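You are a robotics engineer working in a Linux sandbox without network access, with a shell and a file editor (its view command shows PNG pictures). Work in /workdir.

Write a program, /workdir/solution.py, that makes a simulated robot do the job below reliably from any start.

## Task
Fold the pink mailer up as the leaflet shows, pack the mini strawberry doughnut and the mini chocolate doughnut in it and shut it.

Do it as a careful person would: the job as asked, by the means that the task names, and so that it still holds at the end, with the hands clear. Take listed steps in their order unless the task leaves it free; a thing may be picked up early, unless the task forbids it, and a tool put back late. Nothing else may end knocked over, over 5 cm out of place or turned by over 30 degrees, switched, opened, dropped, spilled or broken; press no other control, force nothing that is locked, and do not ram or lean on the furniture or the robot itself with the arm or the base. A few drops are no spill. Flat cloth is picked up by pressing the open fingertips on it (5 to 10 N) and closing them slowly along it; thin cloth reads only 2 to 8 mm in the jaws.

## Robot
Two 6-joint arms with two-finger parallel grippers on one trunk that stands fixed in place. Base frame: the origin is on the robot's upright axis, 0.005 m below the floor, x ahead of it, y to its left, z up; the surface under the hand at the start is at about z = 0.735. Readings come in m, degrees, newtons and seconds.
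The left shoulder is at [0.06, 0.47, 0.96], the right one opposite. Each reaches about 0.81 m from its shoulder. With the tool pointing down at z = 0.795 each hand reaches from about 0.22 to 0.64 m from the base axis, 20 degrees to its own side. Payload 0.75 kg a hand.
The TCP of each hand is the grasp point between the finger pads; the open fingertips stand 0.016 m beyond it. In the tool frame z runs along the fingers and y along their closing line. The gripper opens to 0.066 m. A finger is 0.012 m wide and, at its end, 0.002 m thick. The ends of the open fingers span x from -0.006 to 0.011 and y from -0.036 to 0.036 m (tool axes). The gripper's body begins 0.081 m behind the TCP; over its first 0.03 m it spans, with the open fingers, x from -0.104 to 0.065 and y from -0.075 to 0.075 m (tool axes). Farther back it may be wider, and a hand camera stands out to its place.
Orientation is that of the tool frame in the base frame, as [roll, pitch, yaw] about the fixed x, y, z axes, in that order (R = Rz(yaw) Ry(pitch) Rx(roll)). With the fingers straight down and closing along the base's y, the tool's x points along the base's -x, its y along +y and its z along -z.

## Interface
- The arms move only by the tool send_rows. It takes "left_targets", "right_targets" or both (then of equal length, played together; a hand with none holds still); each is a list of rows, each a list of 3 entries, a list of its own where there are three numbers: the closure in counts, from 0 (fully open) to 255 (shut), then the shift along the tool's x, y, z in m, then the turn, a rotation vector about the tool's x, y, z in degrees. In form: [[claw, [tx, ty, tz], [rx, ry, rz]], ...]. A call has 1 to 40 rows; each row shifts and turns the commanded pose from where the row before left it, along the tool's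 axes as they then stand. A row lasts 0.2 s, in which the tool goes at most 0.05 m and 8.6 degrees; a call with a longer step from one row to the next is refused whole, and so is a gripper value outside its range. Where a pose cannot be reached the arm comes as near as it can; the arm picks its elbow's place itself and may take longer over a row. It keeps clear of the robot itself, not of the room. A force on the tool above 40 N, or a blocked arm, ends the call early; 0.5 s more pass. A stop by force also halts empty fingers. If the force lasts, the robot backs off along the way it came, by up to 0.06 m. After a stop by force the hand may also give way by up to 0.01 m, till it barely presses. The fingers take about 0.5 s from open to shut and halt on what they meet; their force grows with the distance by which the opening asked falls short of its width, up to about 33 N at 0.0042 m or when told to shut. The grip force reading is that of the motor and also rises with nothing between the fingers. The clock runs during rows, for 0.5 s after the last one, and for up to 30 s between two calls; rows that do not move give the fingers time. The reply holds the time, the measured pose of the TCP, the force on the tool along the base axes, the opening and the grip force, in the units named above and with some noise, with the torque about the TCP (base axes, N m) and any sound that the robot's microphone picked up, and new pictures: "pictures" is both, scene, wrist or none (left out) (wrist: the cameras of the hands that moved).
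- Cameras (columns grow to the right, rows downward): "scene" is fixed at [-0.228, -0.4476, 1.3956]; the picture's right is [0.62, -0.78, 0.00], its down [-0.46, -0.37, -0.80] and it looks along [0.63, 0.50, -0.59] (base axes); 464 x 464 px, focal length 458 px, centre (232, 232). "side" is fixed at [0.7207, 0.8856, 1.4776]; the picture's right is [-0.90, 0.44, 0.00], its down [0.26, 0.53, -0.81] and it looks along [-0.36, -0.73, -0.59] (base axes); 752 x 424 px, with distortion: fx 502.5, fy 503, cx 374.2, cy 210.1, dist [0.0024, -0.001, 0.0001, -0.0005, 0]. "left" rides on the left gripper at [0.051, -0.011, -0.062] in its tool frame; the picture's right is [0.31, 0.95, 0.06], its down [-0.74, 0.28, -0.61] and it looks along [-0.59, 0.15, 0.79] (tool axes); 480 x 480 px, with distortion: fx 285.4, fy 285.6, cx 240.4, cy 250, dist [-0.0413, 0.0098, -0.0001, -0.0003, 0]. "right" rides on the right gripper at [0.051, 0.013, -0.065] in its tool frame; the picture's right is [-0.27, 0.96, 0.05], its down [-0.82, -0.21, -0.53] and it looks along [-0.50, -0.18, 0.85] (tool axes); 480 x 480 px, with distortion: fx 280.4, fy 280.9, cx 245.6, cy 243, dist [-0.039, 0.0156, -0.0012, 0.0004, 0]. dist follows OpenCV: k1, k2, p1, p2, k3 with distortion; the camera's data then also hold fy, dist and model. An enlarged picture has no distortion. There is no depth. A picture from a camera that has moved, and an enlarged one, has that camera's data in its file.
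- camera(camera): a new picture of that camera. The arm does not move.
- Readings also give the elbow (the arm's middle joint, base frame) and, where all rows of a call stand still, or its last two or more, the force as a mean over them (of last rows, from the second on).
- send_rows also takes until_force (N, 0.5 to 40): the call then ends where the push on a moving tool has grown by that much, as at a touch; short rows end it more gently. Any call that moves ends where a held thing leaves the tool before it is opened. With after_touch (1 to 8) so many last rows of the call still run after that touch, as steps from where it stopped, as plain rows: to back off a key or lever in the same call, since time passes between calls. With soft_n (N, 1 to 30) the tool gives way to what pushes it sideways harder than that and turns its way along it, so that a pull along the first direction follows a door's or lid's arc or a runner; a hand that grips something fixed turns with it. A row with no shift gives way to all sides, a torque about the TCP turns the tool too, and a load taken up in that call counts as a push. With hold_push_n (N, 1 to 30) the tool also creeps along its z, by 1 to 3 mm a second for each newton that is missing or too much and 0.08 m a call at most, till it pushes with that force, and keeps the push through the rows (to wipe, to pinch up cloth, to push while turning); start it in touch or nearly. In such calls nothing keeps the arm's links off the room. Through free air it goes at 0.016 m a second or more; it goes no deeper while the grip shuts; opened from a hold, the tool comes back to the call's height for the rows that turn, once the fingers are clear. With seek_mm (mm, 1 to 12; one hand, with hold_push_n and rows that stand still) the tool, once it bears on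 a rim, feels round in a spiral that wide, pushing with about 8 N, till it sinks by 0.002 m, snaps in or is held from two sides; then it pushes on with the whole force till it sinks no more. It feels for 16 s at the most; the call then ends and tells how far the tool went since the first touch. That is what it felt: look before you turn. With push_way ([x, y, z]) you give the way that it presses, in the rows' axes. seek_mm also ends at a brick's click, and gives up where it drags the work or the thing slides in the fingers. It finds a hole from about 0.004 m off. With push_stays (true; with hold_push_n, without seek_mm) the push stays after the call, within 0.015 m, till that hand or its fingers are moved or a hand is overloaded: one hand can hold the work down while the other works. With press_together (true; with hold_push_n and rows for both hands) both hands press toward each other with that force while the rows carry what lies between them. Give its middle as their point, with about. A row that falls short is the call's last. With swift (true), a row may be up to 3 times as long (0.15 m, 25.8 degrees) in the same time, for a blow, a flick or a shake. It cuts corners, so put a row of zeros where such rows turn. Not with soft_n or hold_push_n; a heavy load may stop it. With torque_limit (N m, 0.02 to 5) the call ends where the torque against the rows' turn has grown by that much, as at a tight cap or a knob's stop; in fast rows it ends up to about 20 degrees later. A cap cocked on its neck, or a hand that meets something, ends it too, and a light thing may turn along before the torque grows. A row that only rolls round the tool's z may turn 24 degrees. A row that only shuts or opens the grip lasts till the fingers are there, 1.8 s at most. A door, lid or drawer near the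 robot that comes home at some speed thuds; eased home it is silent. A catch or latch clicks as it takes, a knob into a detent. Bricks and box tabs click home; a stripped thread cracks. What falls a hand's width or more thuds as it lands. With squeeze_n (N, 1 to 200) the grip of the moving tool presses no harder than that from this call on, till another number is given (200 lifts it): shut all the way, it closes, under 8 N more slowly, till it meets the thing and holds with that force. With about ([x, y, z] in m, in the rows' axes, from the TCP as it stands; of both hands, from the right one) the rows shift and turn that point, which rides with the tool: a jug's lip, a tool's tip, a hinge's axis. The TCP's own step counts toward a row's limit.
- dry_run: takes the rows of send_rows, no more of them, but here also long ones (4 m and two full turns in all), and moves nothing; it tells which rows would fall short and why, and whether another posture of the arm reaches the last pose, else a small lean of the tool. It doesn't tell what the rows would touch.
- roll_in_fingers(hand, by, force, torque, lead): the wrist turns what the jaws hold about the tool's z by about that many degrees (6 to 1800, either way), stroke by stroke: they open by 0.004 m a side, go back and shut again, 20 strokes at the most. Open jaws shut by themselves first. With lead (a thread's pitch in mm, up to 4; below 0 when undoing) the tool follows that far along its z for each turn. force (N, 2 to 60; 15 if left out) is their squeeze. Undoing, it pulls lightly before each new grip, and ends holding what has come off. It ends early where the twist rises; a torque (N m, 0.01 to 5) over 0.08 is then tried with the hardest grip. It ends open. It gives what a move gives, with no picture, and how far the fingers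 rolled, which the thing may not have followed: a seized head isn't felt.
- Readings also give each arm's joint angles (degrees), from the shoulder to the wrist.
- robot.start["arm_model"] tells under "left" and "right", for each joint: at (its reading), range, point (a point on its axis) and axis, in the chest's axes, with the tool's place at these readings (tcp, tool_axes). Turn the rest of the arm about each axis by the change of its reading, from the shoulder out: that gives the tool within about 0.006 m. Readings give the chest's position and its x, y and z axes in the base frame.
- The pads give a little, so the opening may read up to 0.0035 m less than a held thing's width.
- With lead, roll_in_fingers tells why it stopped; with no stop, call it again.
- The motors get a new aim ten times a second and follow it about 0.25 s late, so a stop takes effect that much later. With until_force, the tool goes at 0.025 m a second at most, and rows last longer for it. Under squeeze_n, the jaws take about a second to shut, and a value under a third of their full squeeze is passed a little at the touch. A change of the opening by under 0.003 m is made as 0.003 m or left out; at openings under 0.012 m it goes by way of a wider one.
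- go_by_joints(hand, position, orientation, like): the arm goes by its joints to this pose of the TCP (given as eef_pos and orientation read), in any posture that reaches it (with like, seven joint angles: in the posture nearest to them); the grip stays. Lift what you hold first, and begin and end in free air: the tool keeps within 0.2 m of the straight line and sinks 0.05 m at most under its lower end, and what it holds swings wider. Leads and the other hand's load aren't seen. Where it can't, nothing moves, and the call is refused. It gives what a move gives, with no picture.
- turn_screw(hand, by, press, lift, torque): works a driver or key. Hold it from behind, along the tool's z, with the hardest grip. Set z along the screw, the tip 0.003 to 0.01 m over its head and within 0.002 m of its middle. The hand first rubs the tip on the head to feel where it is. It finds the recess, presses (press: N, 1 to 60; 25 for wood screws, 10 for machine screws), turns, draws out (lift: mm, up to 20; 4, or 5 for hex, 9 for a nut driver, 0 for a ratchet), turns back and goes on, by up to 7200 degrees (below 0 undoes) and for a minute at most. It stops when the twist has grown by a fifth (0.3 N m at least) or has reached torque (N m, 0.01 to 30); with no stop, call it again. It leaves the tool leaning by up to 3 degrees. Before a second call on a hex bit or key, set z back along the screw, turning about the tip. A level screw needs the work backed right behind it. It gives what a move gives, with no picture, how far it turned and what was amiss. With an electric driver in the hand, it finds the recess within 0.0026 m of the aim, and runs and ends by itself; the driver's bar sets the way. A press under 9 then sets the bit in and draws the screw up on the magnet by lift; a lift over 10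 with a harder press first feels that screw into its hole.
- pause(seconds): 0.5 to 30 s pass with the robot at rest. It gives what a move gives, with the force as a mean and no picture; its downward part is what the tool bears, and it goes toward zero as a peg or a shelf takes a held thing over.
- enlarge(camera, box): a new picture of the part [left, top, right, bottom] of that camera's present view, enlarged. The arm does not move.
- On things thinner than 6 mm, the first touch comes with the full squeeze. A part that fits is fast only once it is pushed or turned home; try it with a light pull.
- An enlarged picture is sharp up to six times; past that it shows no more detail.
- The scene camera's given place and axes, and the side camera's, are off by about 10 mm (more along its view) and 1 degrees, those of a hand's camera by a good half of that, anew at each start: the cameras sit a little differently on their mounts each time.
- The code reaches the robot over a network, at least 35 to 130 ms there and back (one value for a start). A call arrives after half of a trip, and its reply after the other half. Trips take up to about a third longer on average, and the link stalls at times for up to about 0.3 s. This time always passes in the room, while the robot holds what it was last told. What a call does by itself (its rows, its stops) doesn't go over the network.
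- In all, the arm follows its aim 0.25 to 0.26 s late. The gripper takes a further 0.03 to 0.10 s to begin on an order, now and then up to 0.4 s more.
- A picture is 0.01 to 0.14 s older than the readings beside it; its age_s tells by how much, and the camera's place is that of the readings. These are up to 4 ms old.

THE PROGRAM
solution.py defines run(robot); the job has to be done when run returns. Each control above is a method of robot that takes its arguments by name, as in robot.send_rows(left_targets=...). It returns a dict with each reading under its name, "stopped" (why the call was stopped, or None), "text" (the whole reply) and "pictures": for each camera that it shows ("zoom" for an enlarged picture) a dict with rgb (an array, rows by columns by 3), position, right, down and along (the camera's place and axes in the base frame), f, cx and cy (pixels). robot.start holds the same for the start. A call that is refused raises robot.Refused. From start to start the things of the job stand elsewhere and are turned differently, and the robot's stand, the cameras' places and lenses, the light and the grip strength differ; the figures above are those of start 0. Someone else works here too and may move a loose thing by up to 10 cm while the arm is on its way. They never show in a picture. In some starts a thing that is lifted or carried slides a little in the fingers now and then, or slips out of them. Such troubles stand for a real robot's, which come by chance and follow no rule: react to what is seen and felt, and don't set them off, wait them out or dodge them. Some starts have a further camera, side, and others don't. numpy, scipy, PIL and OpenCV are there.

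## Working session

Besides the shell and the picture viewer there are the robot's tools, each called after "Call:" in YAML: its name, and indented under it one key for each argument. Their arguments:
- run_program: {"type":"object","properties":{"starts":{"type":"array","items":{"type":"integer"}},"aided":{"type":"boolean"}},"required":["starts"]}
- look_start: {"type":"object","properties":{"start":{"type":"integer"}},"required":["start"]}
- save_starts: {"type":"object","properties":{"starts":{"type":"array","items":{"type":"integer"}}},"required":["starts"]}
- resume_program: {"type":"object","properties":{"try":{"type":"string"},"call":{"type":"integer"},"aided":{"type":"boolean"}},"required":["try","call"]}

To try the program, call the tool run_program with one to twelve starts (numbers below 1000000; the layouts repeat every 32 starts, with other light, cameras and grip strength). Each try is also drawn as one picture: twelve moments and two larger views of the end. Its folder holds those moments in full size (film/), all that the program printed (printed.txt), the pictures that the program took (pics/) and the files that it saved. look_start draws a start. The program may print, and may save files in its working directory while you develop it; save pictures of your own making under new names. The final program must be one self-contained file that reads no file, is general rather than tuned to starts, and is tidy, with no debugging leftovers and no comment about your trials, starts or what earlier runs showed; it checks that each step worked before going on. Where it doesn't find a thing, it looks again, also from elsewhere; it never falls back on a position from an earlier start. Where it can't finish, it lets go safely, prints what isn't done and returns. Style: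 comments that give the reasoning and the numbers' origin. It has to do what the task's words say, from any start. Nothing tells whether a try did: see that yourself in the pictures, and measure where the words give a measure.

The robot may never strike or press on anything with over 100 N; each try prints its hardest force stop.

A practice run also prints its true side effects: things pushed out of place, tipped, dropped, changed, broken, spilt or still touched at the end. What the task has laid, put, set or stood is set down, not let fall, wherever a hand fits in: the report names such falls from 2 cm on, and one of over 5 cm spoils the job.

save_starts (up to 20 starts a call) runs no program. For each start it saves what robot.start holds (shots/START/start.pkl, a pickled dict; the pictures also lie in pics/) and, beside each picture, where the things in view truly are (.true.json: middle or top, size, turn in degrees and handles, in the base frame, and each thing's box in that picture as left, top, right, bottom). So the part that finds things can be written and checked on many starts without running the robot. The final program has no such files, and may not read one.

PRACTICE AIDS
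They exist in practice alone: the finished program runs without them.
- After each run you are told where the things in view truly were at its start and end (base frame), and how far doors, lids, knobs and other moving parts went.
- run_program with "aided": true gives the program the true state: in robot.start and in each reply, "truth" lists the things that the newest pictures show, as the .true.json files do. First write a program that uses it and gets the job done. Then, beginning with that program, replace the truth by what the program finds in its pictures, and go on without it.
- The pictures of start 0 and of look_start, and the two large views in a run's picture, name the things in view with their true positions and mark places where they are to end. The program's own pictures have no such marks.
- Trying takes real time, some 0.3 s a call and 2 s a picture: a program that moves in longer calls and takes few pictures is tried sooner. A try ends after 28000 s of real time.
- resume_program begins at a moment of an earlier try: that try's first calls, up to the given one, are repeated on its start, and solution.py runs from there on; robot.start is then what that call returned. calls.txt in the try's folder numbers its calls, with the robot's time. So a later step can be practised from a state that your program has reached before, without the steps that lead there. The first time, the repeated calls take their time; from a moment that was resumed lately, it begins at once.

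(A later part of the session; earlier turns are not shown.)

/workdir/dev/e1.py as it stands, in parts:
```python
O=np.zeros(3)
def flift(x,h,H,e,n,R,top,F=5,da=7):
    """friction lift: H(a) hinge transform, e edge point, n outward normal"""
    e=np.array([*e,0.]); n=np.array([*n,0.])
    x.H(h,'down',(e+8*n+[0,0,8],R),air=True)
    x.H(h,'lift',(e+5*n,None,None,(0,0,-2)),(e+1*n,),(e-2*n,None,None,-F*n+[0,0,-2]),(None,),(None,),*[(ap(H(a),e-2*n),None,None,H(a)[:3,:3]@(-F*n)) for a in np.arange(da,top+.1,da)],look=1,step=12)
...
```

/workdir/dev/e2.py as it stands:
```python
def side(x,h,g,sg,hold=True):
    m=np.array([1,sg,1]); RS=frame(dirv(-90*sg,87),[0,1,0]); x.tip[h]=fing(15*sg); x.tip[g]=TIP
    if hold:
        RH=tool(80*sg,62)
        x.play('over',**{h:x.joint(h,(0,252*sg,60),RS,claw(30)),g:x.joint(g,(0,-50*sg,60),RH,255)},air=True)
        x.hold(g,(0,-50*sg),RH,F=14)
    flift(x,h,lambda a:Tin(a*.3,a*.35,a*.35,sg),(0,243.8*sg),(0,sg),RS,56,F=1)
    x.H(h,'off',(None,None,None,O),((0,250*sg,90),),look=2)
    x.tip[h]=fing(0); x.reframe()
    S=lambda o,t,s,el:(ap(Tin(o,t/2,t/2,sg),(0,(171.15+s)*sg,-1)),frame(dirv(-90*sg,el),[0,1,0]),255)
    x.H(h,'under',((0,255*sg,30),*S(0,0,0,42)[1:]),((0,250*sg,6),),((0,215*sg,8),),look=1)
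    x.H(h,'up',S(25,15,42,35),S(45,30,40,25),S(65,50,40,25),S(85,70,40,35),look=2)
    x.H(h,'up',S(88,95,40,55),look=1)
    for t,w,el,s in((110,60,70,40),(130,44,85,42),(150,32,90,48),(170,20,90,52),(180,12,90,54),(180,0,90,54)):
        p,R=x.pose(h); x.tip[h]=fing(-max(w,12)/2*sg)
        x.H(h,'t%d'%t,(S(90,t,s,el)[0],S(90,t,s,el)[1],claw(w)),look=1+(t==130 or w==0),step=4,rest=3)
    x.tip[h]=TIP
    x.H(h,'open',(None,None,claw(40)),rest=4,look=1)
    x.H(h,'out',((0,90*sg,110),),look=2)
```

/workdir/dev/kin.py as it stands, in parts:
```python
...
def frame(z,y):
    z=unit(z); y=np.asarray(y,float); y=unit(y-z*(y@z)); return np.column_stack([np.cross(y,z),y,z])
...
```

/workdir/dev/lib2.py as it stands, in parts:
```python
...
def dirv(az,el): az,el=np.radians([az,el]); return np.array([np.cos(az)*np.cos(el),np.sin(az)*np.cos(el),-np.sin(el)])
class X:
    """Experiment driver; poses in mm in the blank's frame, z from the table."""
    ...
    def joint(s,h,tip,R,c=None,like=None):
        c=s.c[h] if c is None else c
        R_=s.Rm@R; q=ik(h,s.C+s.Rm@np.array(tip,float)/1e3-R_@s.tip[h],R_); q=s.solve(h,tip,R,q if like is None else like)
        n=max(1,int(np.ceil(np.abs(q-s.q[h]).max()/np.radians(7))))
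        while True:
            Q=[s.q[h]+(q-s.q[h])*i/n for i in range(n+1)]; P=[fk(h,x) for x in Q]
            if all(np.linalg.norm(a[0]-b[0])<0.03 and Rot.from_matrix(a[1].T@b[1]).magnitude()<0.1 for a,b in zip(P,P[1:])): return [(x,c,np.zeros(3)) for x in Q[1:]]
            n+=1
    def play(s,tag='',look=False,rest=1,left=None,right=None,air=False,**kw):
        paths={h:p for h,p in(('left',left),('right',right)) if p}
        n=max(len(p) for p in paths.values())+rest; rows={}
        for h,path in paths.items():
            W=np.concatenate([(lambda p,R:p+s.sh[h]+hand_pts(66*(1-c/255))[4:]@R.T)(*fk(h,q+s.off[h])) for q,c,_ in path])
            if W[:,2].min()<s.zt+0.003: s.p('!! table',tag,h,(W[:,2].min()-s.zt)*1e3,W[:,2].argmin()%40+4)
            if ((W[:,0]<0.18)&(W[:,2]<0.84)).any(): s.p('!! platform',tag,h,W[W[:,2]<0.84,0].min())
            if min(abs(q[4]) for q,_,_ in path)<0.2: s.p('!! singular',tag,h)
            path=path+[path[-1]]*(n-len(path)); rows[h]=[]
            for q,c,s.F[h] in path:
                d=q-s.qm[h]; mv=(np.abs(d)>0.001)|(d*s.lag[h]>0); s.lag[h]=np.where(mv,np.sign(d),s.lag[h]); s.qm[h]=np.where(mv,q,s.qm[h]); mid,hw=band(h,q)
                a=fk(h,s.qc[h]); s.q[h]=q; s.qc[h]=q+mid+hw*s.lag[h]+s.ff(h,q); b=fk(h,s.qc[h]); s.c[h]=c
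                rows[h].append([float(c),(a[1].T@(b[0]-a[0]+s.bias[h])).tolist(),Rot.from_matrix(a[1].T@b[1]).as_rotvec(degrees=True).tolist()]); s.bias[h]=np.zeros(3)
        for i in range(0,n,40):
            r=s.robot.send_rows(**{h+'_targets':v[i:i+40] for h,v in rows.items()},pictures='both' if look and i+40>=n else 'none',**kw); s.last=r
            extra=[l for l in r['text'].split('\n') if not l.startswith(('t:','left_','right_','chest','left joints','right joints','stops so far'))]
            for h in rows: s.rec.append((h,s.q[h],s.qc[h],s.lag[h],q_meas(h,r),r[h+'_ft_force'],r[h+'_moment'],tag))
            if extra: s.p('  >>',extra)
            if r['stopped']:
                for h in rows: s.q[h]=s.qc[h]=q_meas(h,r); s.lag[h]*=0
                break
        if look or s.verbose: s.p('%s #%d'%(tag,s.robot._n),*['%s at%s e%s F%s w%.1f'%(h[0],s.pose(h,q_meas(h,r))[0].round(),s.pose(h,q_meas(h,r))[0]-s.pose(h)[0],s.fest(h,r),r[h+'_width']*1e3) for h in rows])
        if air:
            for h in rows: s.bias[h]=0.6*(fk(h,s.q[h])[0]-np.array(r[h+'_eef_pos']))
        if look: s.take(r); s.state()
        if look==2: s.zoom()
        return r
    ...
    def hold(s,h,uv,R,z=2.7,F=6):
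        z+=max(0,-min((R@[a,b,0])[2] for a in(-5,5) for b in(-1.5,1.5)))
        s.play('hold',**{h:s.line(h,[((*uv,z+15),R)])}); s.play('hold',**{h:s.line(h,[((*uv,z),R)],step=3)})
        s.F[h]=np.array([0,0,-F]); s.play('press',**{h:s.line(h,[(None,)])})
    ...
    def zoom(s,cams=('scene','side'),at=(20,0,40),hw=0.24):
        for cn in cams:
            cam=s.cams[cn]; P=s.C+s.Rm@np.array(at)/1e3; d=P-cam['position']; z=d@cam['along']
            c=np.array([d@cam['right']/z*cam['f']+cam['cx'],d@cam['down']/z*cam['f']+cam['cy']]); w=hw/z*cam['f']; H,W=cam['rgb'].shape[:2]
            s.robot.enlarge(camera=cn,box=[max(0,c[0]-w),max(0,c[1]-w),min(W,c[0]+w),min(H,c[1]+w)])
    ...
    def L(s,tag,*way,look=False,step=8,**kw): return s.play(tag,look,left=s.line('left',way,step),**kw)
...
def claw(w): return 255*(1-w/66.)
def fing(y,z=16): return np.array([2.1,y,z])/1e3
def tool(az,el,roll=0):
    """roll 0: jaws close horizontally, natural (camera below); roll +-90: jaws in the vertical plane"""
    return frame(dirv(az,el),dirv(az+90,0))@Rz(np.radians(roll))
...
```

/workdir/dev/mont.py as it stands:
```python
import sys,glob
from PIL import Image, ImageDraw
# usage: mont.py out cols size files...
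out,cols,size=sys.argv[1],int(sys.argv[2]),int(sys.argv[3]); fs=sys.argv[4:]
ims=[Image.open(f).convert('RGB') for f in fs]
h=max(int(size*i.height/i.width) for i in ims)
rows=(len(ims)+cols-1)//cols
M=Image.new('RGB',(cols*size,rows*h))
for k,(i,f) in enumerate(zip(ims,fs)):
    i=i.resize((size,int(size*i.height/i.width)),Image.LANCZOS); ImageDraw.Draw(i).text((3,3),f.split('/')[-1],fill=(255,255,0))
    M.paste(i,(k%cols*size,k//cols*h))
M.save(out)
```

```bash
cd /workdir && sed -i 's/flift(x,h,lambda a:Tin(a\*.3,a\*.35,a\*.35,sg),(0,243.8\*sg),(0,sg),RS,56,F=1)/flift(x,h,lambda a:Tin(a*.4,a*.35,a*.35,sg),(25,240.7*sg),(0,sg),RS,80,F=2,pre=6)/' dev/e2.py && sed -i 's/F=5,da=7)/F=5,da=7,pre=2)/; s/e-2\*n/e-pre*n/g' dev/e1.py
(cat dev/e1.py dev/e2.py; cat <<'E'
def run(robot):
    x=X(robot,12); side(x,'left','right',1)
E
) | dev/mk
```

```text
(no output)
```

Call:
run_program:
  starts: [12]
  aided: true

```text
start 12: the program ran to its end; ended at 56 s after 30 calls; force stops 0; side effects: gift is still touched; picture: runs/025_start12/film.png
truly, at the start (base frame, m): pink mailer middle [0.35, -0.019, 0.722], turned -85.0 degrees; mini strawberry doughnut middle [0.432, 0.297, 0.735], turned 90.0 degrees; pink mailer inside top [0.354, -0.019, 0.723], turned -85.0 degrees; mini chocolate doughnut middle [0.451, -0.253, 0.735], turned 1.0 degrees; pink mailer right outer wall middle [0.36, -0.148, 0.722], turned to -0.0 degrees (shut 90.0, open 0.0); pink mailer right front ear middle [0.278, -0.136, 0.722], turned to -0.0 degrees (shut 90.0, open 0.0); pink mailer right wall top middle [0.363, -0.186, 0.722], turned to -0.0 degrees (shut 90.0, open 0.0); pink mailer right inner wall middle [0.366, -0.224, 0.722], turned to -0.0 degrees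 (shut 90.0, open 0.0); pink mailer left inner wall middle [0.333, 0.186, 0.722], turned to -0.0 degrees (shut 90.0, open 0.0); pink mailer left wall top middle [0.336, 0.148, 0.722], turned to -0.0 degrees (shut 90.0, open 0.0); pink mailer right back ear middle [0.44, -0.123, 0.722], turned to 0.0 degrees (shut 90.0, open 0.0); pink mailer left outer wall middle [0.339, 0.11, 0.722], turned to -0.0 degrees (shut 90.0, open 0.0); pink mailer front wall middle [0.267, -0.026, 0.722], turned to -0.0 degrees (shut 90.0, open 0.0); pink mailer left front ear middle [0.26, 0.085, 0.722], turned to -0.0 degrees (shut 90.0, open 0.0); pink mailer left back ear middle [0.422, 0.098, 0.722], turned to 0.0 degrees (shut 90.0, open 0.0); pink mailer back wall middle [0.433, -0.012, 0.722], turned to -0.0 degrees (shut 90.0, open 0.0)
truly, at the end (base frame, m): pink mailer middle [0.35, -0.019, 0.722], turned -85.0 degrees; mini strawberry doughnut middle [0.432, 0.297, 0.735], turned 90.0 degrees; pink mailer inside top [0.354, -0.019, 0.723], turned -85.0 degrees; mini chocolate doughnut middle [0.451, -0.253, 0.735], turned 1.0 degrees; pink mailer right outer wall middle [0.361, -0.148, 0.722], turned to 0.0 degrees (shut 90.0, open 0.0); pink mailer right back ear middle [0.44, -0.123, 0.722], turned to 0.0 degrees (shut 90.0, open 0.0); pink mailer right front ear middle [0.278, -0.136, 0.722], turned to 0.0 degrees (shut 90.0, open 0.0); pink mailer back wall middle [0.433, -0.012, 0.722], turned to 0.0 degrees (shut 90.0, open 0.0); pink mailer front wall middle [0.268, -0.026, 0.722], turned to 0.0 degrees (shut 90.0, open 0.0); pink mailer right wall top middle [0.364, -0.186, 0.722], turned to -0.0 degrees (shut 90.0, open 0.0); pink mailer left outer wall middle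 [0.34, 0.11, 0.722], turned to -0.0 degrees (shut 90.0, open 0.0); pink mailer left wall top middle [0.337, 0.148, 0.722], turned to -0.0 degrees (shut 90.0, open 0.0); pink mailer left back ear middle [0.422, 0.098, 0.722], turned to 0.0 degrees (shut 90.0, open 0.0); pink mailer right inner wall middle [0.367, -0.224, 0.722], turned to -0.0 degrees (shut 90.0, open 0.0); pink mailer left front ear middle [0.26, 0.085, 0.722], turned to 0.0 degrees (shut 90.0, open 0.0); pink mailer left inner wall middle [0.334, 0.186, 0.722], turned to 0.1 degrees (shut 90.0, open 0.0)
truly, parts that move: pink mailer right outer wall turns from 90 (shut) to 0 (open) degrees: -0 at the start, -0 to -0 on the way, 0 at the end; pink mailer right front ear turns from 90 (shut) to 0 (open) degrees: -0 at the start, -0 to -0 on the way, 0 at the end; pink mailer right wall top turns from 90 (shut) to 0 (open) degrees: -0 at the start, -0 to -0 on the way, -0 at the end; pink mailer right inner wall turns from 90 (shut) to 0 (open) degrees: -0 at the start, -0 to -0 on the way, -0 at the end; pink mailer left inner wall turns from 90 (shut) to 0 (open) degrees: -0 at the start, -0 to 0.1 on the way, 0.1 at the end; pink mailer left wall top turns from 90 (shut) to 0 (open) degrees: -0 at the start, -0 to -0 on the way, -0 at the end; pink mailer right back ear turns from 90 (shut) to 0 (open) degrees: 0 at the start, 0 to 0 on the way, 0 at the end; pink mailer left outer wall turns from 90 (shut) to 0 (open) degrees: -0 at the start, -0 to -0 on the way, -0 at the end
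```

```bash
cd /workdir && dev/last 4 330; python3 dev/mont.py pics/m.png 5 300 $(ls runs/025_start12/pics/*zoom.png | sed -n '1~2p')
```

```text
/workdir/runs/025_start12
lift #9 l at[25 166 104] e[-0.4 1.3 -2.4] F[1 -0.8 -1.5] w30.0 | box [0 0 1.5] -85.0 0 
off #10 l at[1 249 89] e[1.4 -0.5 -0.6] F[1.3 -0.8 -2.7] w30.0 | box [0 0 1.5] -85.0 0 
under #13 l at[-1 216 6] e[-0.5 1.1 -2.4] F[1.2 -2.1 -4.7] w0.0 | box [0 0 1.5] -85.0 0 
up #14 l at[0 60 96] e[0.2 -0.5 -1.2] F[2.9 -7.2 -5.6] w0.0 | box [0 0 1.5] -85.0 0 
up #17 l at[1 51 77] e[0.7 0.7 0] F[-1 2.7 -0] w0.0 | box [0 0 1.5] -85.0 0 
t110 #18 l at[1 49 65] e[1.3 -0.5 0.3] F[-1.1 3.2 3.6] w60.2 | box [0 0 1.5] -85.0 0 
t130 #19 l at[1 54 50] e[1.2 0.2 -0.1] F[-0.2 1.3 1.7] w43.7 | box [0 0 1.5] -85.0 0 
t150 #22 l at[2 61 34] e[2.1 0.4 0.5] F[-0.1 1.4 1.4] w31.9 | box [0 0 1.5] -85.0 0 
t170 #23 l at[2 75 22] e[2.2 -0.1 -0.2] F[0.9 -0.6 -0.9] w19.9 | box [0 0 1.5] -85.0 0 
t180 #24 l at[2 84 18] e[1.6 -0.3 -0.4] F[1 -1.1 -1.3] w12.0 | box [0 0 1.5] -85.0 0 
t180 #25 l at[1 84 18] e[1.5 -0.1 -0.6] F[1.1 -1.3 -1.7] w0.0 | box [0 0 1.5] -85.0 0 
open #28 l at[2 90 18] e[1.5 -0.1 0] F[1.2 -1.5 -1.1] w40.0 | box [0 0 1.5] -85.0 0 
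out #29 l at[2 90 110] e[2.2 -0.3 0] F[-1.4 3.2 2.7] w40.0 | box [0 0 1.5] -85.0 0 
```

```bash
cd /workdir && (cat dev/e1.py dev/e2.py; cat <<'E'
def run(robot):
    x=X(robot,12); h,g,sg='left','right',1
    RS=frame(dirv(-90*sg,87),[0,1,0]); x.tip[h]=fing(15*sg); RH=tool(80*sg,62)
    x.play('over',**{h:x.joint(h,(0,252*sg,60),RS,claw(30)),g:x.joint(g,(0,-50*sg,60),RH,255)},air=True)
    x.hold(g,(0,-50*sg),RH,F=14)
    x.L('down',((25,249,8),),air=True)
    x.L('in',((25,246,0),None,None,(0,0,-2)),look=1)
    for v in(240,236,232,228): x.L('in',((25,v,0),None,None,(0,-2,-2)),look=1,step=2)
    x.zoom(at=(25,220,5),hw=.06)
    for z in(3,8,15,25,40): x.L('up',((25,228-z*z/200,z),None,None,(0,-2,0)),look=1,step=4)
E
) | dev/mk
```

```text
(no output)
```

Call:
run_program:
  starts: [12]
  aided: true

```text
start 12: the program ran to its end; ended at 28 s after 19 calls; force stops 0; side effects: gift is still touched; picture: runs/026_start12/film.png
truly, at the start (base frame, m): pink mailer middle [0.35, -0.019, 0.722], turned -85.0 degrees; mini strawberry doughnut middle [0.432, 0.297, 0.735], turned 90.0 degrees; pink mailer inside top [0.354, -0.019, 0.723], turned -85.0 degrees; mini chocolate doughnut middle [0.451, -0.253, 0.735], turned 1.0 degrees; pink mailer right outer wall middle [0.36, -0.148, 0.722], turned to -0.0 degrees (shut 90.0, open 0.0); pink mailer right front ear middle [0.278, -0.136, 0.722], turned to -0.0 degrees (shut 90.0, open 0.0); pink mailer right wall top middle [0.363, -0.186, 0.722], turned to -0.0 degrees (shut 90.0, open 0.0); pink mailer right inner wall middle [0.366, -0.224, 0.722], turned to -0.0 degrees (shut 90.0, open 0.0); pink mailer left inner wall middle [0.333, 0.186, 0.722], turned to -0.0 degrees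 (shut 90.0, open 0.0); pink mailer left wall top middle [0.336, 0.148, 0.722], turned to -0.0 degrees (shut 90.0, open 0.0); pink mailer right back ear middle [0.44, -0.123, 0.722], turned to 0.0 degrees (shut 90.0, open 0.0); pink mailer left outer wall middle [0.339, 0.11, 0.722], turned to -0.0 degrees (shut 90.0, open 0.0); pink mailer front wall middle [0.267, -0.026, 0.722], turned to -0.0 degrees (shut 90.0, open 0.0); pink mailer left front ear middle [0.26, 0.085, 0.722], turned to -0.0 degrees (shut 90.0, open 0.0); pink mailer left back ear middle [0.422, 0.098, 0.722], turned to 0.0 degrees (shut 90.0, open 0.0); pink mailer back wall middle [0.433, -0.012, 0.722], turned to -0.0 degrees (shut 90.0, open 0.0)
truly, at the end (base frame, m): pink mailer middle [0.351, -0.021, 0.722], turned -86.0 degrees; mini strawberry doughnut middle [0.432, 0.297, 0.735], turned 90.0 degrees; pink mailer inside top [0.355, -0.02, 0.723], turned -86.0 degrees; mini chocolate doughnut middle [0.451, -0.253, 0.735], turned 1.0 degrees; pink mailer left inner wall middle [0.335, 0.185, 0.724], turned to 1.2 degrees (shut 90.0, open 0.0); pink mailer left wall top middle [0.338, 0.147, 0.722], turned to 1.2 degrees (shut 90.0, open 0.0); pink mailer right outer wall middle [0.361, -0.149, 0.722], turned to 0.0 degrees (shut 90.0, open 0.0); pink mailer left outer wall middle [0.341, 0.108, 0.722], turned to -0.0 degrees (shut 90.0, open 0.0); pink mailer right back ear middle [0.44, -0.125, 0.722], turned to 0.0 degrees (shut 90.0, open 0.0); pink mailer right front ear middle [0.278, -0.137, 0.722], turned to 0.0 degrees (shut 90.0, open 0.0); pink mailer back wall middle [0.434, -0.014, 0.722], turned to 0.0 degrees (shut 90.0, open 0.0); pink mailer front wall middle [0.268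, -0.027, 0.722], turned to 0.0 degrees (shut 90.0, open 0.0); pink mailer right wall top middle [0.363, -0.188, 0.722], turned to -0.0 degrees (shut 90.0, open 0.0); pink mailer left back ear middle [0.424, 0.096, 0.722], turned to 0.0 degrees (shut 90.0, open 0.0); pink mailer left front ear middle [0.261, 0.084, 0.722], turned to 0.0 degrees (shut 90.0, open 0.0); pink mailer right inner wall middle [0.366, -0.226, 0.722], turned to -0.0 degrees (shut 90.0, open 0.0)
truly, parts that move: pink mailer right outer wall turns from 90 (shut) to 0 (open) degrees: -0 at the start, -0 to -0 on the way, 0 at the end; pink mailer right front ear turns from 90 (shut) to 0 (open) degrees: -0 at the start, -0 to -0 on the way, 0 at the end; pink mailer right wall top turns from 90 (shut) to 0 (open) degrees: -0 at the start, -0 to -0 on the way, -0 at the end; pink mailer right inner wall turns from 90 (shut) to 0 (open) degrees: -0 at the start, -0 to -0 on the way, -0 at the end; pink mailer left inner wall turns from 90 (shut) to 0 (open) degrees: -0 at the start, -0 to 1.2 on the way, 1.2 at the end; pink mailer left wall top turns from 90 (shut) to 0 (open) degrees: -0 at the start, -0.1 to 1.2 on the way, 1.2 at the end; pink mailer right back ear turns from 90 (shut) to 0 (open) degrees: 0 at the start, 0 to 0 on the way, 0 at the end; pink mailer left outer wall turns from 90 (shut) to 0 (open) degrees: -0 at the start, -0 to 0.1 on the way, -0 at the end
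```

```bash
cd /workdir && dev/last 4 330
```

```text
/workdir/runs/026_start12
in #9 l at[25 247 1] e[-0.3 0.6 1.2] F[-0.6 0.8 4.5] w29.4 | box [0 0 1.5] -85.0 0 
in #10 l at[25 241 1] e[0.1 0.8 1.2] F[-0.9 3.4 5.3] w29.7 | box [0 0 1.5] -85.0 0 
in #11 l at[25 241 1] e[0.3 4.6 1.3] F[-0.6 5.2 5.7] w29.4 | box [0 0 1.5] -85.0 0 
in #12 l at[26 240 1] e[1.1 8 1.3] F[-0.6 7.3 6.2] w29.4 | box [0 0 1.5] -85.0 0 
in #13 l at[27 239 2] e[1.6 11.1 1.7] F[-0.9 9.2 7.8] w29.4 | box [0.9 -1.1 1.5] -86.0 0 
up #16 l at[28 237 3] e[2.5 9.3 -0.4] F[-0.1 7.8 2.7] w31.9 | box [0.9 -1.1 1.5] -86.0 0 
up #17 l at[27 238 3] e[2.3 10 -4.8] F[2.1 5.6 -6.5] w31.6 | box [0.8 -2.1 1.5] -86.0 0 Lin=1 Ltop=0
up #18 l at[25 224 16] e[0 -2.8 0.8] F[-0.4 1 2] w30.0 | box [0.8 -2.1 1.5] -86.0 0 Lin=1 Ltop=1
up #19 l at[24 222 25] e[-0.5 -2.9 0.2] F[0.3 0 -0.4] w30.0 | box [0.8 -2.1 1.5] -86.0 0 Lin=1 Ltop=1
up #20 l at[25 216 40] e[0.3 -4 -0.1] F[-0 0.6 -0.6] w30.0 | box [0.8 -2.1 1.5] -86.0 0 Lin=1 Ltop=1
```

```bash
cd /workdir && sed -i 's/dirv(-90\*sg,87)/dirv(-90*sg,84)/; s/fing(15\*sg)/fing(33*sg)/; s/RS,claw(30))/RS,0)/' dev/e2.py
(cat dev/e1.py dev/e2.py; cat <<'E'
def run(robot):
    x=X(robot,12); side(x,'left','right',1)
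E
) | dev/mk
```

```text
(no output)
```

Call:
run_program:
  starts: [12]
  aided: true

```text
start 12: the program ran to its end; ended at 56 s after 30 calls; force stops 0; side effects: gift is still touched; picture: runs/027_start12/film.png
truly, at the start (base frame, m): pink mailer middle [0.35, -0.019, 0.722], turned -85.0 degrees; mini strawberry doughnut middle [0.432, 0.297, 0.735], turned 90.0 degrees; pink mailer inside top [0.354, -0.019, 0.723], turned -85.0 degrees; mini chocolate doughnut middle [0.451, -0.253, 0.735], turned 1.0 degrees; pink mailer right outer wall middle [0.36, -0.148, 0.722], turned to -0.0 degrees (shut 90.0, open 0.0); pink mailer right front ear middle [0.278, -0.136, 0.722], turned to -0.0 degrees (shut 90.0, open 0.0); pink mailer right wall top middle [0.363, -0.186, 0.722], turned to -0.0 degrees (shut 90.0, open 0.0); pink mailer right inner wall middle [0.366, -0.224, 0.722], turned to -0.0 degrees (shut 90.0, open 0.0); pink mailer left inner wall middle [0.333, 0.186, 0.722], turned to -0.0 degrees (shut 90.0, open 0.0); pink mailer left wall top middle [0.336, 0.148, 0.722], turned to -0.0 degrees (shut 90.0, open 0.0); pink mailer right back ear middle [0.44, -0.123, 0.722], turned to 0.0 degrees (shut 90.0, open 0.0); pink mailer left outer wall middle [0.339, 0.11, 0.722], turned to -0.0 degrees (shut 90.0, open 0.0); pink mailer front wall middle [0.267, -0.026, 0.722], turned to -0.0 degrees (shut 90.0, open 0.0); pink mailer left front ear middle [0.26, 0.085, 0.722], turned to -0.0 degrees (shut 90.0, open 0.0); pink mailer left back ear middle [0.422, 0.098, 0.722], turned to 0.0 degrees (shut 90.0, open 0.0); pink mailer back wall middle [0.433, -0.012, 0.722], turned to -0.0 degrees (shut 90.0, open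 0.0)
truly, at the end (base frame, m): pink mailer middle [0.358, -0.037, 0.722], turned -85.0 degrees; mini strawberry doughnut middle [0.432, 0.297, 0.735], turned 90.0 degrees; pink mailer inside top [0.362, -0.036, 0.723], turned -85.0 degrees; mini chocolate doughnut middle [0.451, -0.253, 0.735], turned 1.0 degrees; pink mailer right outer wall middle [0.37, -0.165, 0.722], turned to 0.0 degrees (shut 90.0, open 0.0); pink mailer back wall middle [0.441, -0.029, 0.722], turned to 0.0 degrees (shut 90.0, open 0.0); pink mailer front wall middle [0.275, -0.044, 0.722], turned to 0.0 degrees (shut 90.0, open 0.0); pink mailer right back ear middle [0.449, -0.139, 0.722], turned to 0.1 degrees (shut 90.0, open 0.0); pink mailer right front ear middle [0.287, -0.154, 0.722], turned to 0.0 degrees (shut 90.0, open 0.0); pink mailer right wall top middle [0.373, -0.204, 0.722], turned to -0.0 degrees (shut 90.0, open 0.0); pink mailer left outer wall middle [0.346, 0.092, 0.722], turned to -0.0 degrees (shut 90.0, open 0.0); pink mailer left wall top middle [0.342, 0.131, 0.722], turned to 7.2 degrees (shut 90.0, open 0.0); pink mailer left front ear middle [0.267, 0.066, 0.722], turned to 0.0 degrees (shut 90.0, open 0.0); pink mailer left back ear middle [0.429, 0.081, 0.722], turned to 0.0 degrees (shut 90.0, open 0.0); pink mailer left inner wall middle [0.339, 0.168, 0.727], turned to -1.0 degrees (shut 90.0, open 0.0); pink mailer right inner wall middle [0.377, -0.241, 0.722], turned to -0.0 degrees (shut 90.0, open 0.0)
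truly, parts that move: pink mailer right outer wall turns from 90 (shut) to 0 (open) degrees: -0 at the start, -0 to -0 on the way, 0 at the end; pink mailer right front ear turns from 90 (shut) to 0 (open) degrees: -0 at the start, -0 to -0 on the way, 0 at the end; pink mailer right wall top turns from 90 (shut) to 0 (open) degrees: -0 at the start, -0 to -0 on the way, -0 at the end; pink mailer right inner wall turns from 90 (shut) to 0 (open) degrees: -0 at the start, -0 to -0 on the way, -0 at the end; pink mailer left inner wall turns from 90 (shut) to 0 (open) degrees: -0 at the start, -3.9 to -0 on the way, -1 at the end; pink mailer left wall top turns from 90 (shut) to 0 (open) degrees: -0 at the start, -0 to 7.2 on the way, 7.2 at the end; pink mailer right back ear turns from 90 (shut) to 0 (open) degrees: 0 at the start, 0 to 0.1 on the way, 0.1 at the end; pink mailer left outer wall turns from 90 (shut) to 0 (open) degrees: -0 at the start, -0 to -0 on the way, -0 at the end
```

```bash
cd /workdir && sed -i "s/ F%s w%.1f'/%.0s w%.1f'/" dev/lib2.py; dev/last 4 330; python3 dev/mont.py pics/m.png 5 300 $(ls runs/027_start12/pics/*zoom.png | sed -n '1~2p')
```

```text
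/workdir/runs/027_start12
lift #9 l at[25 167 105] e[-0.3 1.4 -1.4] F[-0.2 0.6 1.5] w66.1 | box [0 0 1.5] -85.0 0 Lin=-2 Ltop=6
off #10 l at[1 250 90] e[1.4 -0.2 0.2] F[1 -0.2 -3] w66.1 | box [0 0 1.5] -85.0 0 Lin=-2 Ltop=6
under #13 l at[6 231 1] e[5.7 15.7 -7.4] F[0.1 16.5 2.3] w0.0 | box [4.8 -13.5 1.5] -85.0 0 Lin=-4 Ltop=5
up #14 l at[2 61 98] e[1.7 0.5 0.8] F[0.8 -0.9 -1.4] w0.0 | box [6.4 -18.6 1.5] -85.0 0 Lin=-1 Ltop=7
up #17 l at[1 51 78] e[0.8 -0.1 0.8] F[-0.8 2.3 1.5] w0.0 | box [6.4 -18.6 1.5] -85.0 0 Lin=-1 Ltop=7
t110 #18 l at[1 50 65] e[0.6 0.6 0.3] F[-0.3 1.2 0.3] w59.6 | box [6.4 -18.6 1.5] -85.0 0 Lin=-1 Ltop=7
t130 #19 l at[2 54 51] e[1.6 0.5 1.2] F[-0.4 1.8 2.1] w44.5 | box [6.4 -18.6 1.5] -85.0 0 Lin=-1 Ltop=7
t150 #22 l at[2 61 35] e[1.7 0.8 1] F[0.5 0.3 0.7] w31.4 | box [6.4 -18.6 1.5] -85.0 0 Lin=-1 Ltop=7
t170 #23 l at[2 75 23] e[1.8 0.1 0.8] F[0.1 0.6 1.2] w19.6 | box [6.4 -18.6 1.5] -85.0 0 Lin=-1 Ltop=7
t180 #24 l at[2 84 19] e[1.7 0.1 0.6] F[0 0.7 1.2] w11.8 | box [6.4 -18.6 1.5] -85.0 0 Lin=-1 Ltop=7
t180 #25 l at[2 84 19] e[1.6 0.3 0.3] F[-0.2 1 1.3] w0.0 | box [6.4 -18.6 1.5] -85.0 0 Lin=-1 Ltop=7
open #28 l at[2 90 19] e[1.6 0.5 0.2] F[0.1 0.7 1.1] w40.0 | box [6.4 -18.6 1.5] -85.0 0 Lin=-1 Ltop=7
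out #29 l at[2 91 110] e[2.4 0.6 -0] F[0.5 0.3 0.2] w40.0 | box [6.4 -18.6 1.5] -85.0 0 Lin=-1 Ltop=7
```

```bash
cd /workdir && sed -i 's/Tin(a\*.4,a\*.35,a\*.35,sg),(25,240.7\*sg),(0,sg),RS,80,F=2,pre=6/Tin(0,a*.5,a*.5,sg),(25,240.7*sg),(0,sg),RS,70,F=5,pre=2/' dev/e2.py && sed -i "s/    x.tip\[h\]=fing(0); x.reframe()/    x.tip[h]=fing(0); x.reframe()\n    if x.T['LR'[sg<0]+'top']['now']+x.T['LR'[sg<0]+'in']['now']<15: return/; s/((0,215\*sg,8),),look=1/((0,222*sg,6),),look=1/" dev/e2.py
(cat dev/e1.py dev/e2.py; cat <<'E'
def run(robot):
    x=X(robot,12); side(x,'left','right',1)
E
) | dev/mk
```

```text
(no output)
```

Call:
run_program:
  starts: [12]
  aided: true

```text
start 12: the program ran to its end; ended at 53 s after 30 calls; force stops 0; side effects: gift is still touched; picture: runs/028_start12/film.png
truly, at the start (base frame, m): pink mailer middle [0.35, -0.019, 0.722], turned -85.0 degrees; mini strawberry doughnut middle [0.432, 0.297, 0.735], turned 90.0 degrees; pink mailer inside top [0.354, -0.019, 0.723], turned -85.0 degrees; mini chocolate doughnut middle [0.451, -0.253, 0.735], turned 1.0 degrees; pink mailer right outer wall middle [0.36, -0.148, 0.722], turned to -0.0 degrees (shut 90.0, open 0.0); pink mailer right front ear middle [0.278, -0.136, 0.722], turned to -0.0 degrees (shut 90.0, open 0.0); pink mailer right wall top middle [0.363, -0.186, 0.722], turned to -0.0 degrees (shut 90.0, open 0.0); pink mailer right inner wall middle [0.366, -0.224, 0.722], turned to -0.0 degrees (shut 90.0, open 0.0); pink mailer left inner wall middle [0.333, 0.186, 0.722], turned to -0.0 degrees (shut 90.0, open 0.0); pink mailer left wall top middle [0.336, 0.148, 0.722], turned to -0.0 degrees (shut 90.0, open 0.0); pink mailer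 right back ear middle [0.44, -0.123, 0.722], turned to 0.0 degrees (shut 90.0, open 0.0); pink mailer left outer wall middle [0.339, 0.11, 0.722], turned to -0.0 degrees (shut 90.0, open 0.0); pink mailer front wall middle [0.267, -0.026, 0.722], turned to -0.0 degrees (shut 90.0, open 0.0); pink mailer left front ear middle [0.26, 0.085, 0.722], turned to -0.0 degrees (shut 90.0, open 0.0); pink mailer left back ear middle [0.422, 0.098, 0.722], turned to 0.0 degrees (shut 90.0, open 0.0); pink mailer back wall middle [0.433, -0.012, 0.722], turned to -0.0 degrees (shut 90.0, open 0.0)
truly, at the end (base frame, m): pink mailer middle [0.35, -0.019, 0.722], turned -85.0 degrees; mini strawberry doughnut middle [0.432, 0.297, 0.735], turned 90.0 degrees; pink mailer inside top [0.354, -0.019, 0.723], turned -85.0 degrees; mini chocolate doughnut middle [0.451, -0.253, 0.735], turned 1.0 degrees; pink mailer left inner wall middle [0.339, 0.117, 0.791], turned to 92.9 degrees (shut 90.0, open 0.0); pink mailer right outer wall middle [0.361, -0.147, 0.722], turned to 0.0 degrees (shut 90.0, open 0.0); pink mailer right back ear middle [0.44, -0.123, 0.722], turned to 0.0 degrees (shut 90.0, open 0.0); pink mailer right front ear middle [0.278, -0.136, 0.722], turned to 0.0 degrees (shut 90.0, open 0.0); pink mailer back wall middle [0.433, -0.012, 0.722], turned to 0.0 degrees (shut 90.0, open 0.0); pink mailer front wall middle [0.268, -0.026, 0.722], turned to 0.0 degrees (shut 90.0, open 0.0); pink mailer left wall top middle [0.337, 0.136, 0.763], turned to 3.9 degrees (shut 90.0, open 0.0); pink mailer left outer wall middle [0.34, 0.104, 0.741], turned to 32.9 degrees (shut 90.0, open 0.0); pink mailer right wall top middle [0.364, -0.186, 0.722], turned to -0.0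 degrees (shut 90.0, open 0.0); pink mailer left back ear middle [0.422, 0.098, 0.722], turned to 0.0 degrees (shut 90.0, open 0.0); pink mailer right inner wall middle [0.367, -0.224, 0.722], turned to -0.0 degrees (shut 90.0, open 0.0); pink mailer left front ear middle [0.26, 0.085, 0.722], turned to 0.0 degrees (shut 90.0, open 0.0)
truly, parts that move: pink mailer right outer wall turns from 90 (shut) to 0 (open) degrees: -0 at the start, -0 to -0 on the way, 0 at the end; pink mailer right front ear turns from 90 (shut) to 0 (open) degrees: -0 at the start, -0 to -0 on the way, 0 at the end; pink mailer right wall top turns from 90 (shut) to 0 (open) degrees: -0 at the start, -0 to -0 on the way, -0 at the end; pink mailer right inner wall turns from 90 (shut) to 0 (open) degrees: -0 at the start, -0 to -0 on the way, -0 at the end; pink mailer left inner wall turns from 90 (shut) to 0 (open) degrees: -0 at the start, -0 to 154.5 on the way, 92.9 at the end; pink mailer left wall top turns from 90 (shut) to 0 (open) degrees: -0 at the start, -0.7 to 16.1 on the way, 3.9 at the end; pink mailer right back ear turns from 90 (shut) to 0 (open) degrees: 0 at the start, 0 to 0 on the way, 0 at the end; pink mailer left outer wall turns from 90 (shut) to 0 (open) degrees: -0 at the start, -0 to 90.7 on the way, 32.9 at the end
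```

```bash
cd /workdir && dev/last 4 330; python3 dev/mont.py pics/m.png 5 300 $(ls runs/028_start12/pics/*zoom.png | sed -n '1~2p')
```

```text
/workdir/runs/028_start12
lift #9 l at[24 197 66] e[-0.7 2.7 -1.9] w66.1 | box [0 0 1.5] -85.0 0 Lin=57 Ltop=11
off #10 l at[1 249 89] e[1 -1 -1] w66.1 | box [0 0 1.5] -85.0 0 Lin=25 Ltop=-1
under #13 l at[2 224 6] e[1.5 1.7 -0.4] w0.0 | box [0 0 1.5] -85.0 0 Lin=27 Ltop=1
up #14 l at[1 61 98] e[0.8 0.1 1.2] w0.0 | box [0 0 1.5] -85.0 0 Lin=57 Lout=86 Ltop=12
up #17 l at[1 50 79] e[1 -0.9 2] w0.0 | box [0 0 1.5] -85.0 0 Lin=79 Lout=91 Ltop=12
t110 #18 l at[1 49 65] e[1.4 0.2 0.3] w59.6 | box [0 0 1.5] -85.0 0 Lin=140 Lout=38 Ltop=10
t130 #19 l at[1 54 51] e[1.3 0.4 0.7] w44.5 | box [0 0 1.5] -85.0 0 Lin=140 Lout=42 Ltop=8
t150 #22 l at[2 61 35] e[2.2 0.9 0.9] w31.4 | box [0 0 1.5] -85.0 0 Lin=152 Lout=45 Ltop=8
t170 #23 l at[2 75 23] e[1.9 -0.1 0.6] w20.2 | box [0 0 1.5] -85.0 0 Lin=154 Lout=40 Ltop=16
t180 #24 l at[2 82 20] e[1.7 -1.8 1.9] w11.8 | box [0 0 1.5] -85.0 0 Lin=154 Lout=34 Ltop=16
t180 #25 l at[2 83 20] e[1.8 -1.2 1.3] w0.0 | box [0 0 1.5] -85.0 0 Lin=154 Lout=37 Ltop=14
open #28 l at[2 89 20] e[2 -0.8 1.4] w39.8 | box [0 0 1.5] -85.0 0 Lin=154 Lout=10 Ltop=14
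out #29 l at[2 91 109] e[2 1.1 -1.2] w40.0 | box [0 0 1.5] -85.0 0 Lin=93 Lout=33 Ltop=4
```

View /workdir/pics/m.png

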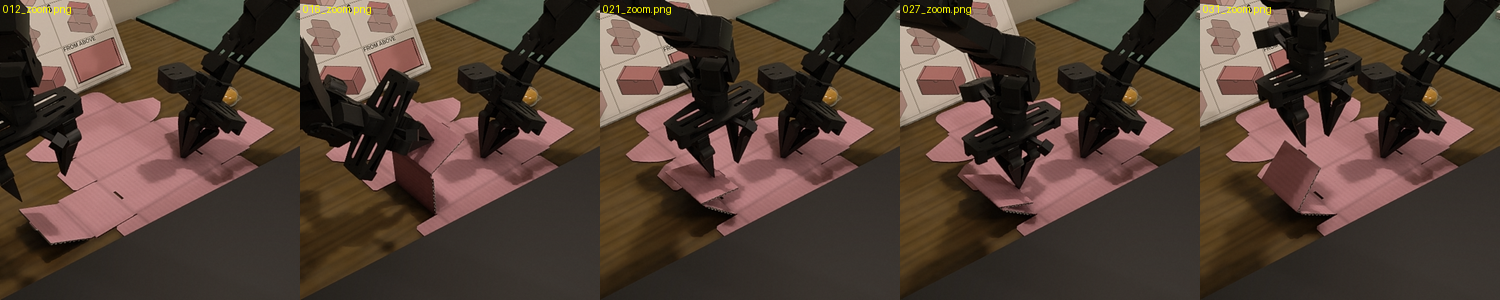

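```bash
cd /workdir
ls runs/023_start12/pics/*zoom.png | tr '\n' ' '; python3 dev/mont.py pics/m.png 2 560 $(ls runs/023_start12/pics/*zoom.png | sed -n '3,4p')
```

```text
runs/023_start12/pics/018_zoom.png runs/023_start12/pics/019_zoom.png runs/023_start12/pics/032_zoom.png runs/023_start12/pics/033_zoom.png runs/023_start12/pics/035_zoom.png runs/023_start12/pics/036_zoom.png runs/023_start12/pics/049_zoom.png runs/023_start12/pics/050_zoom.png 
```

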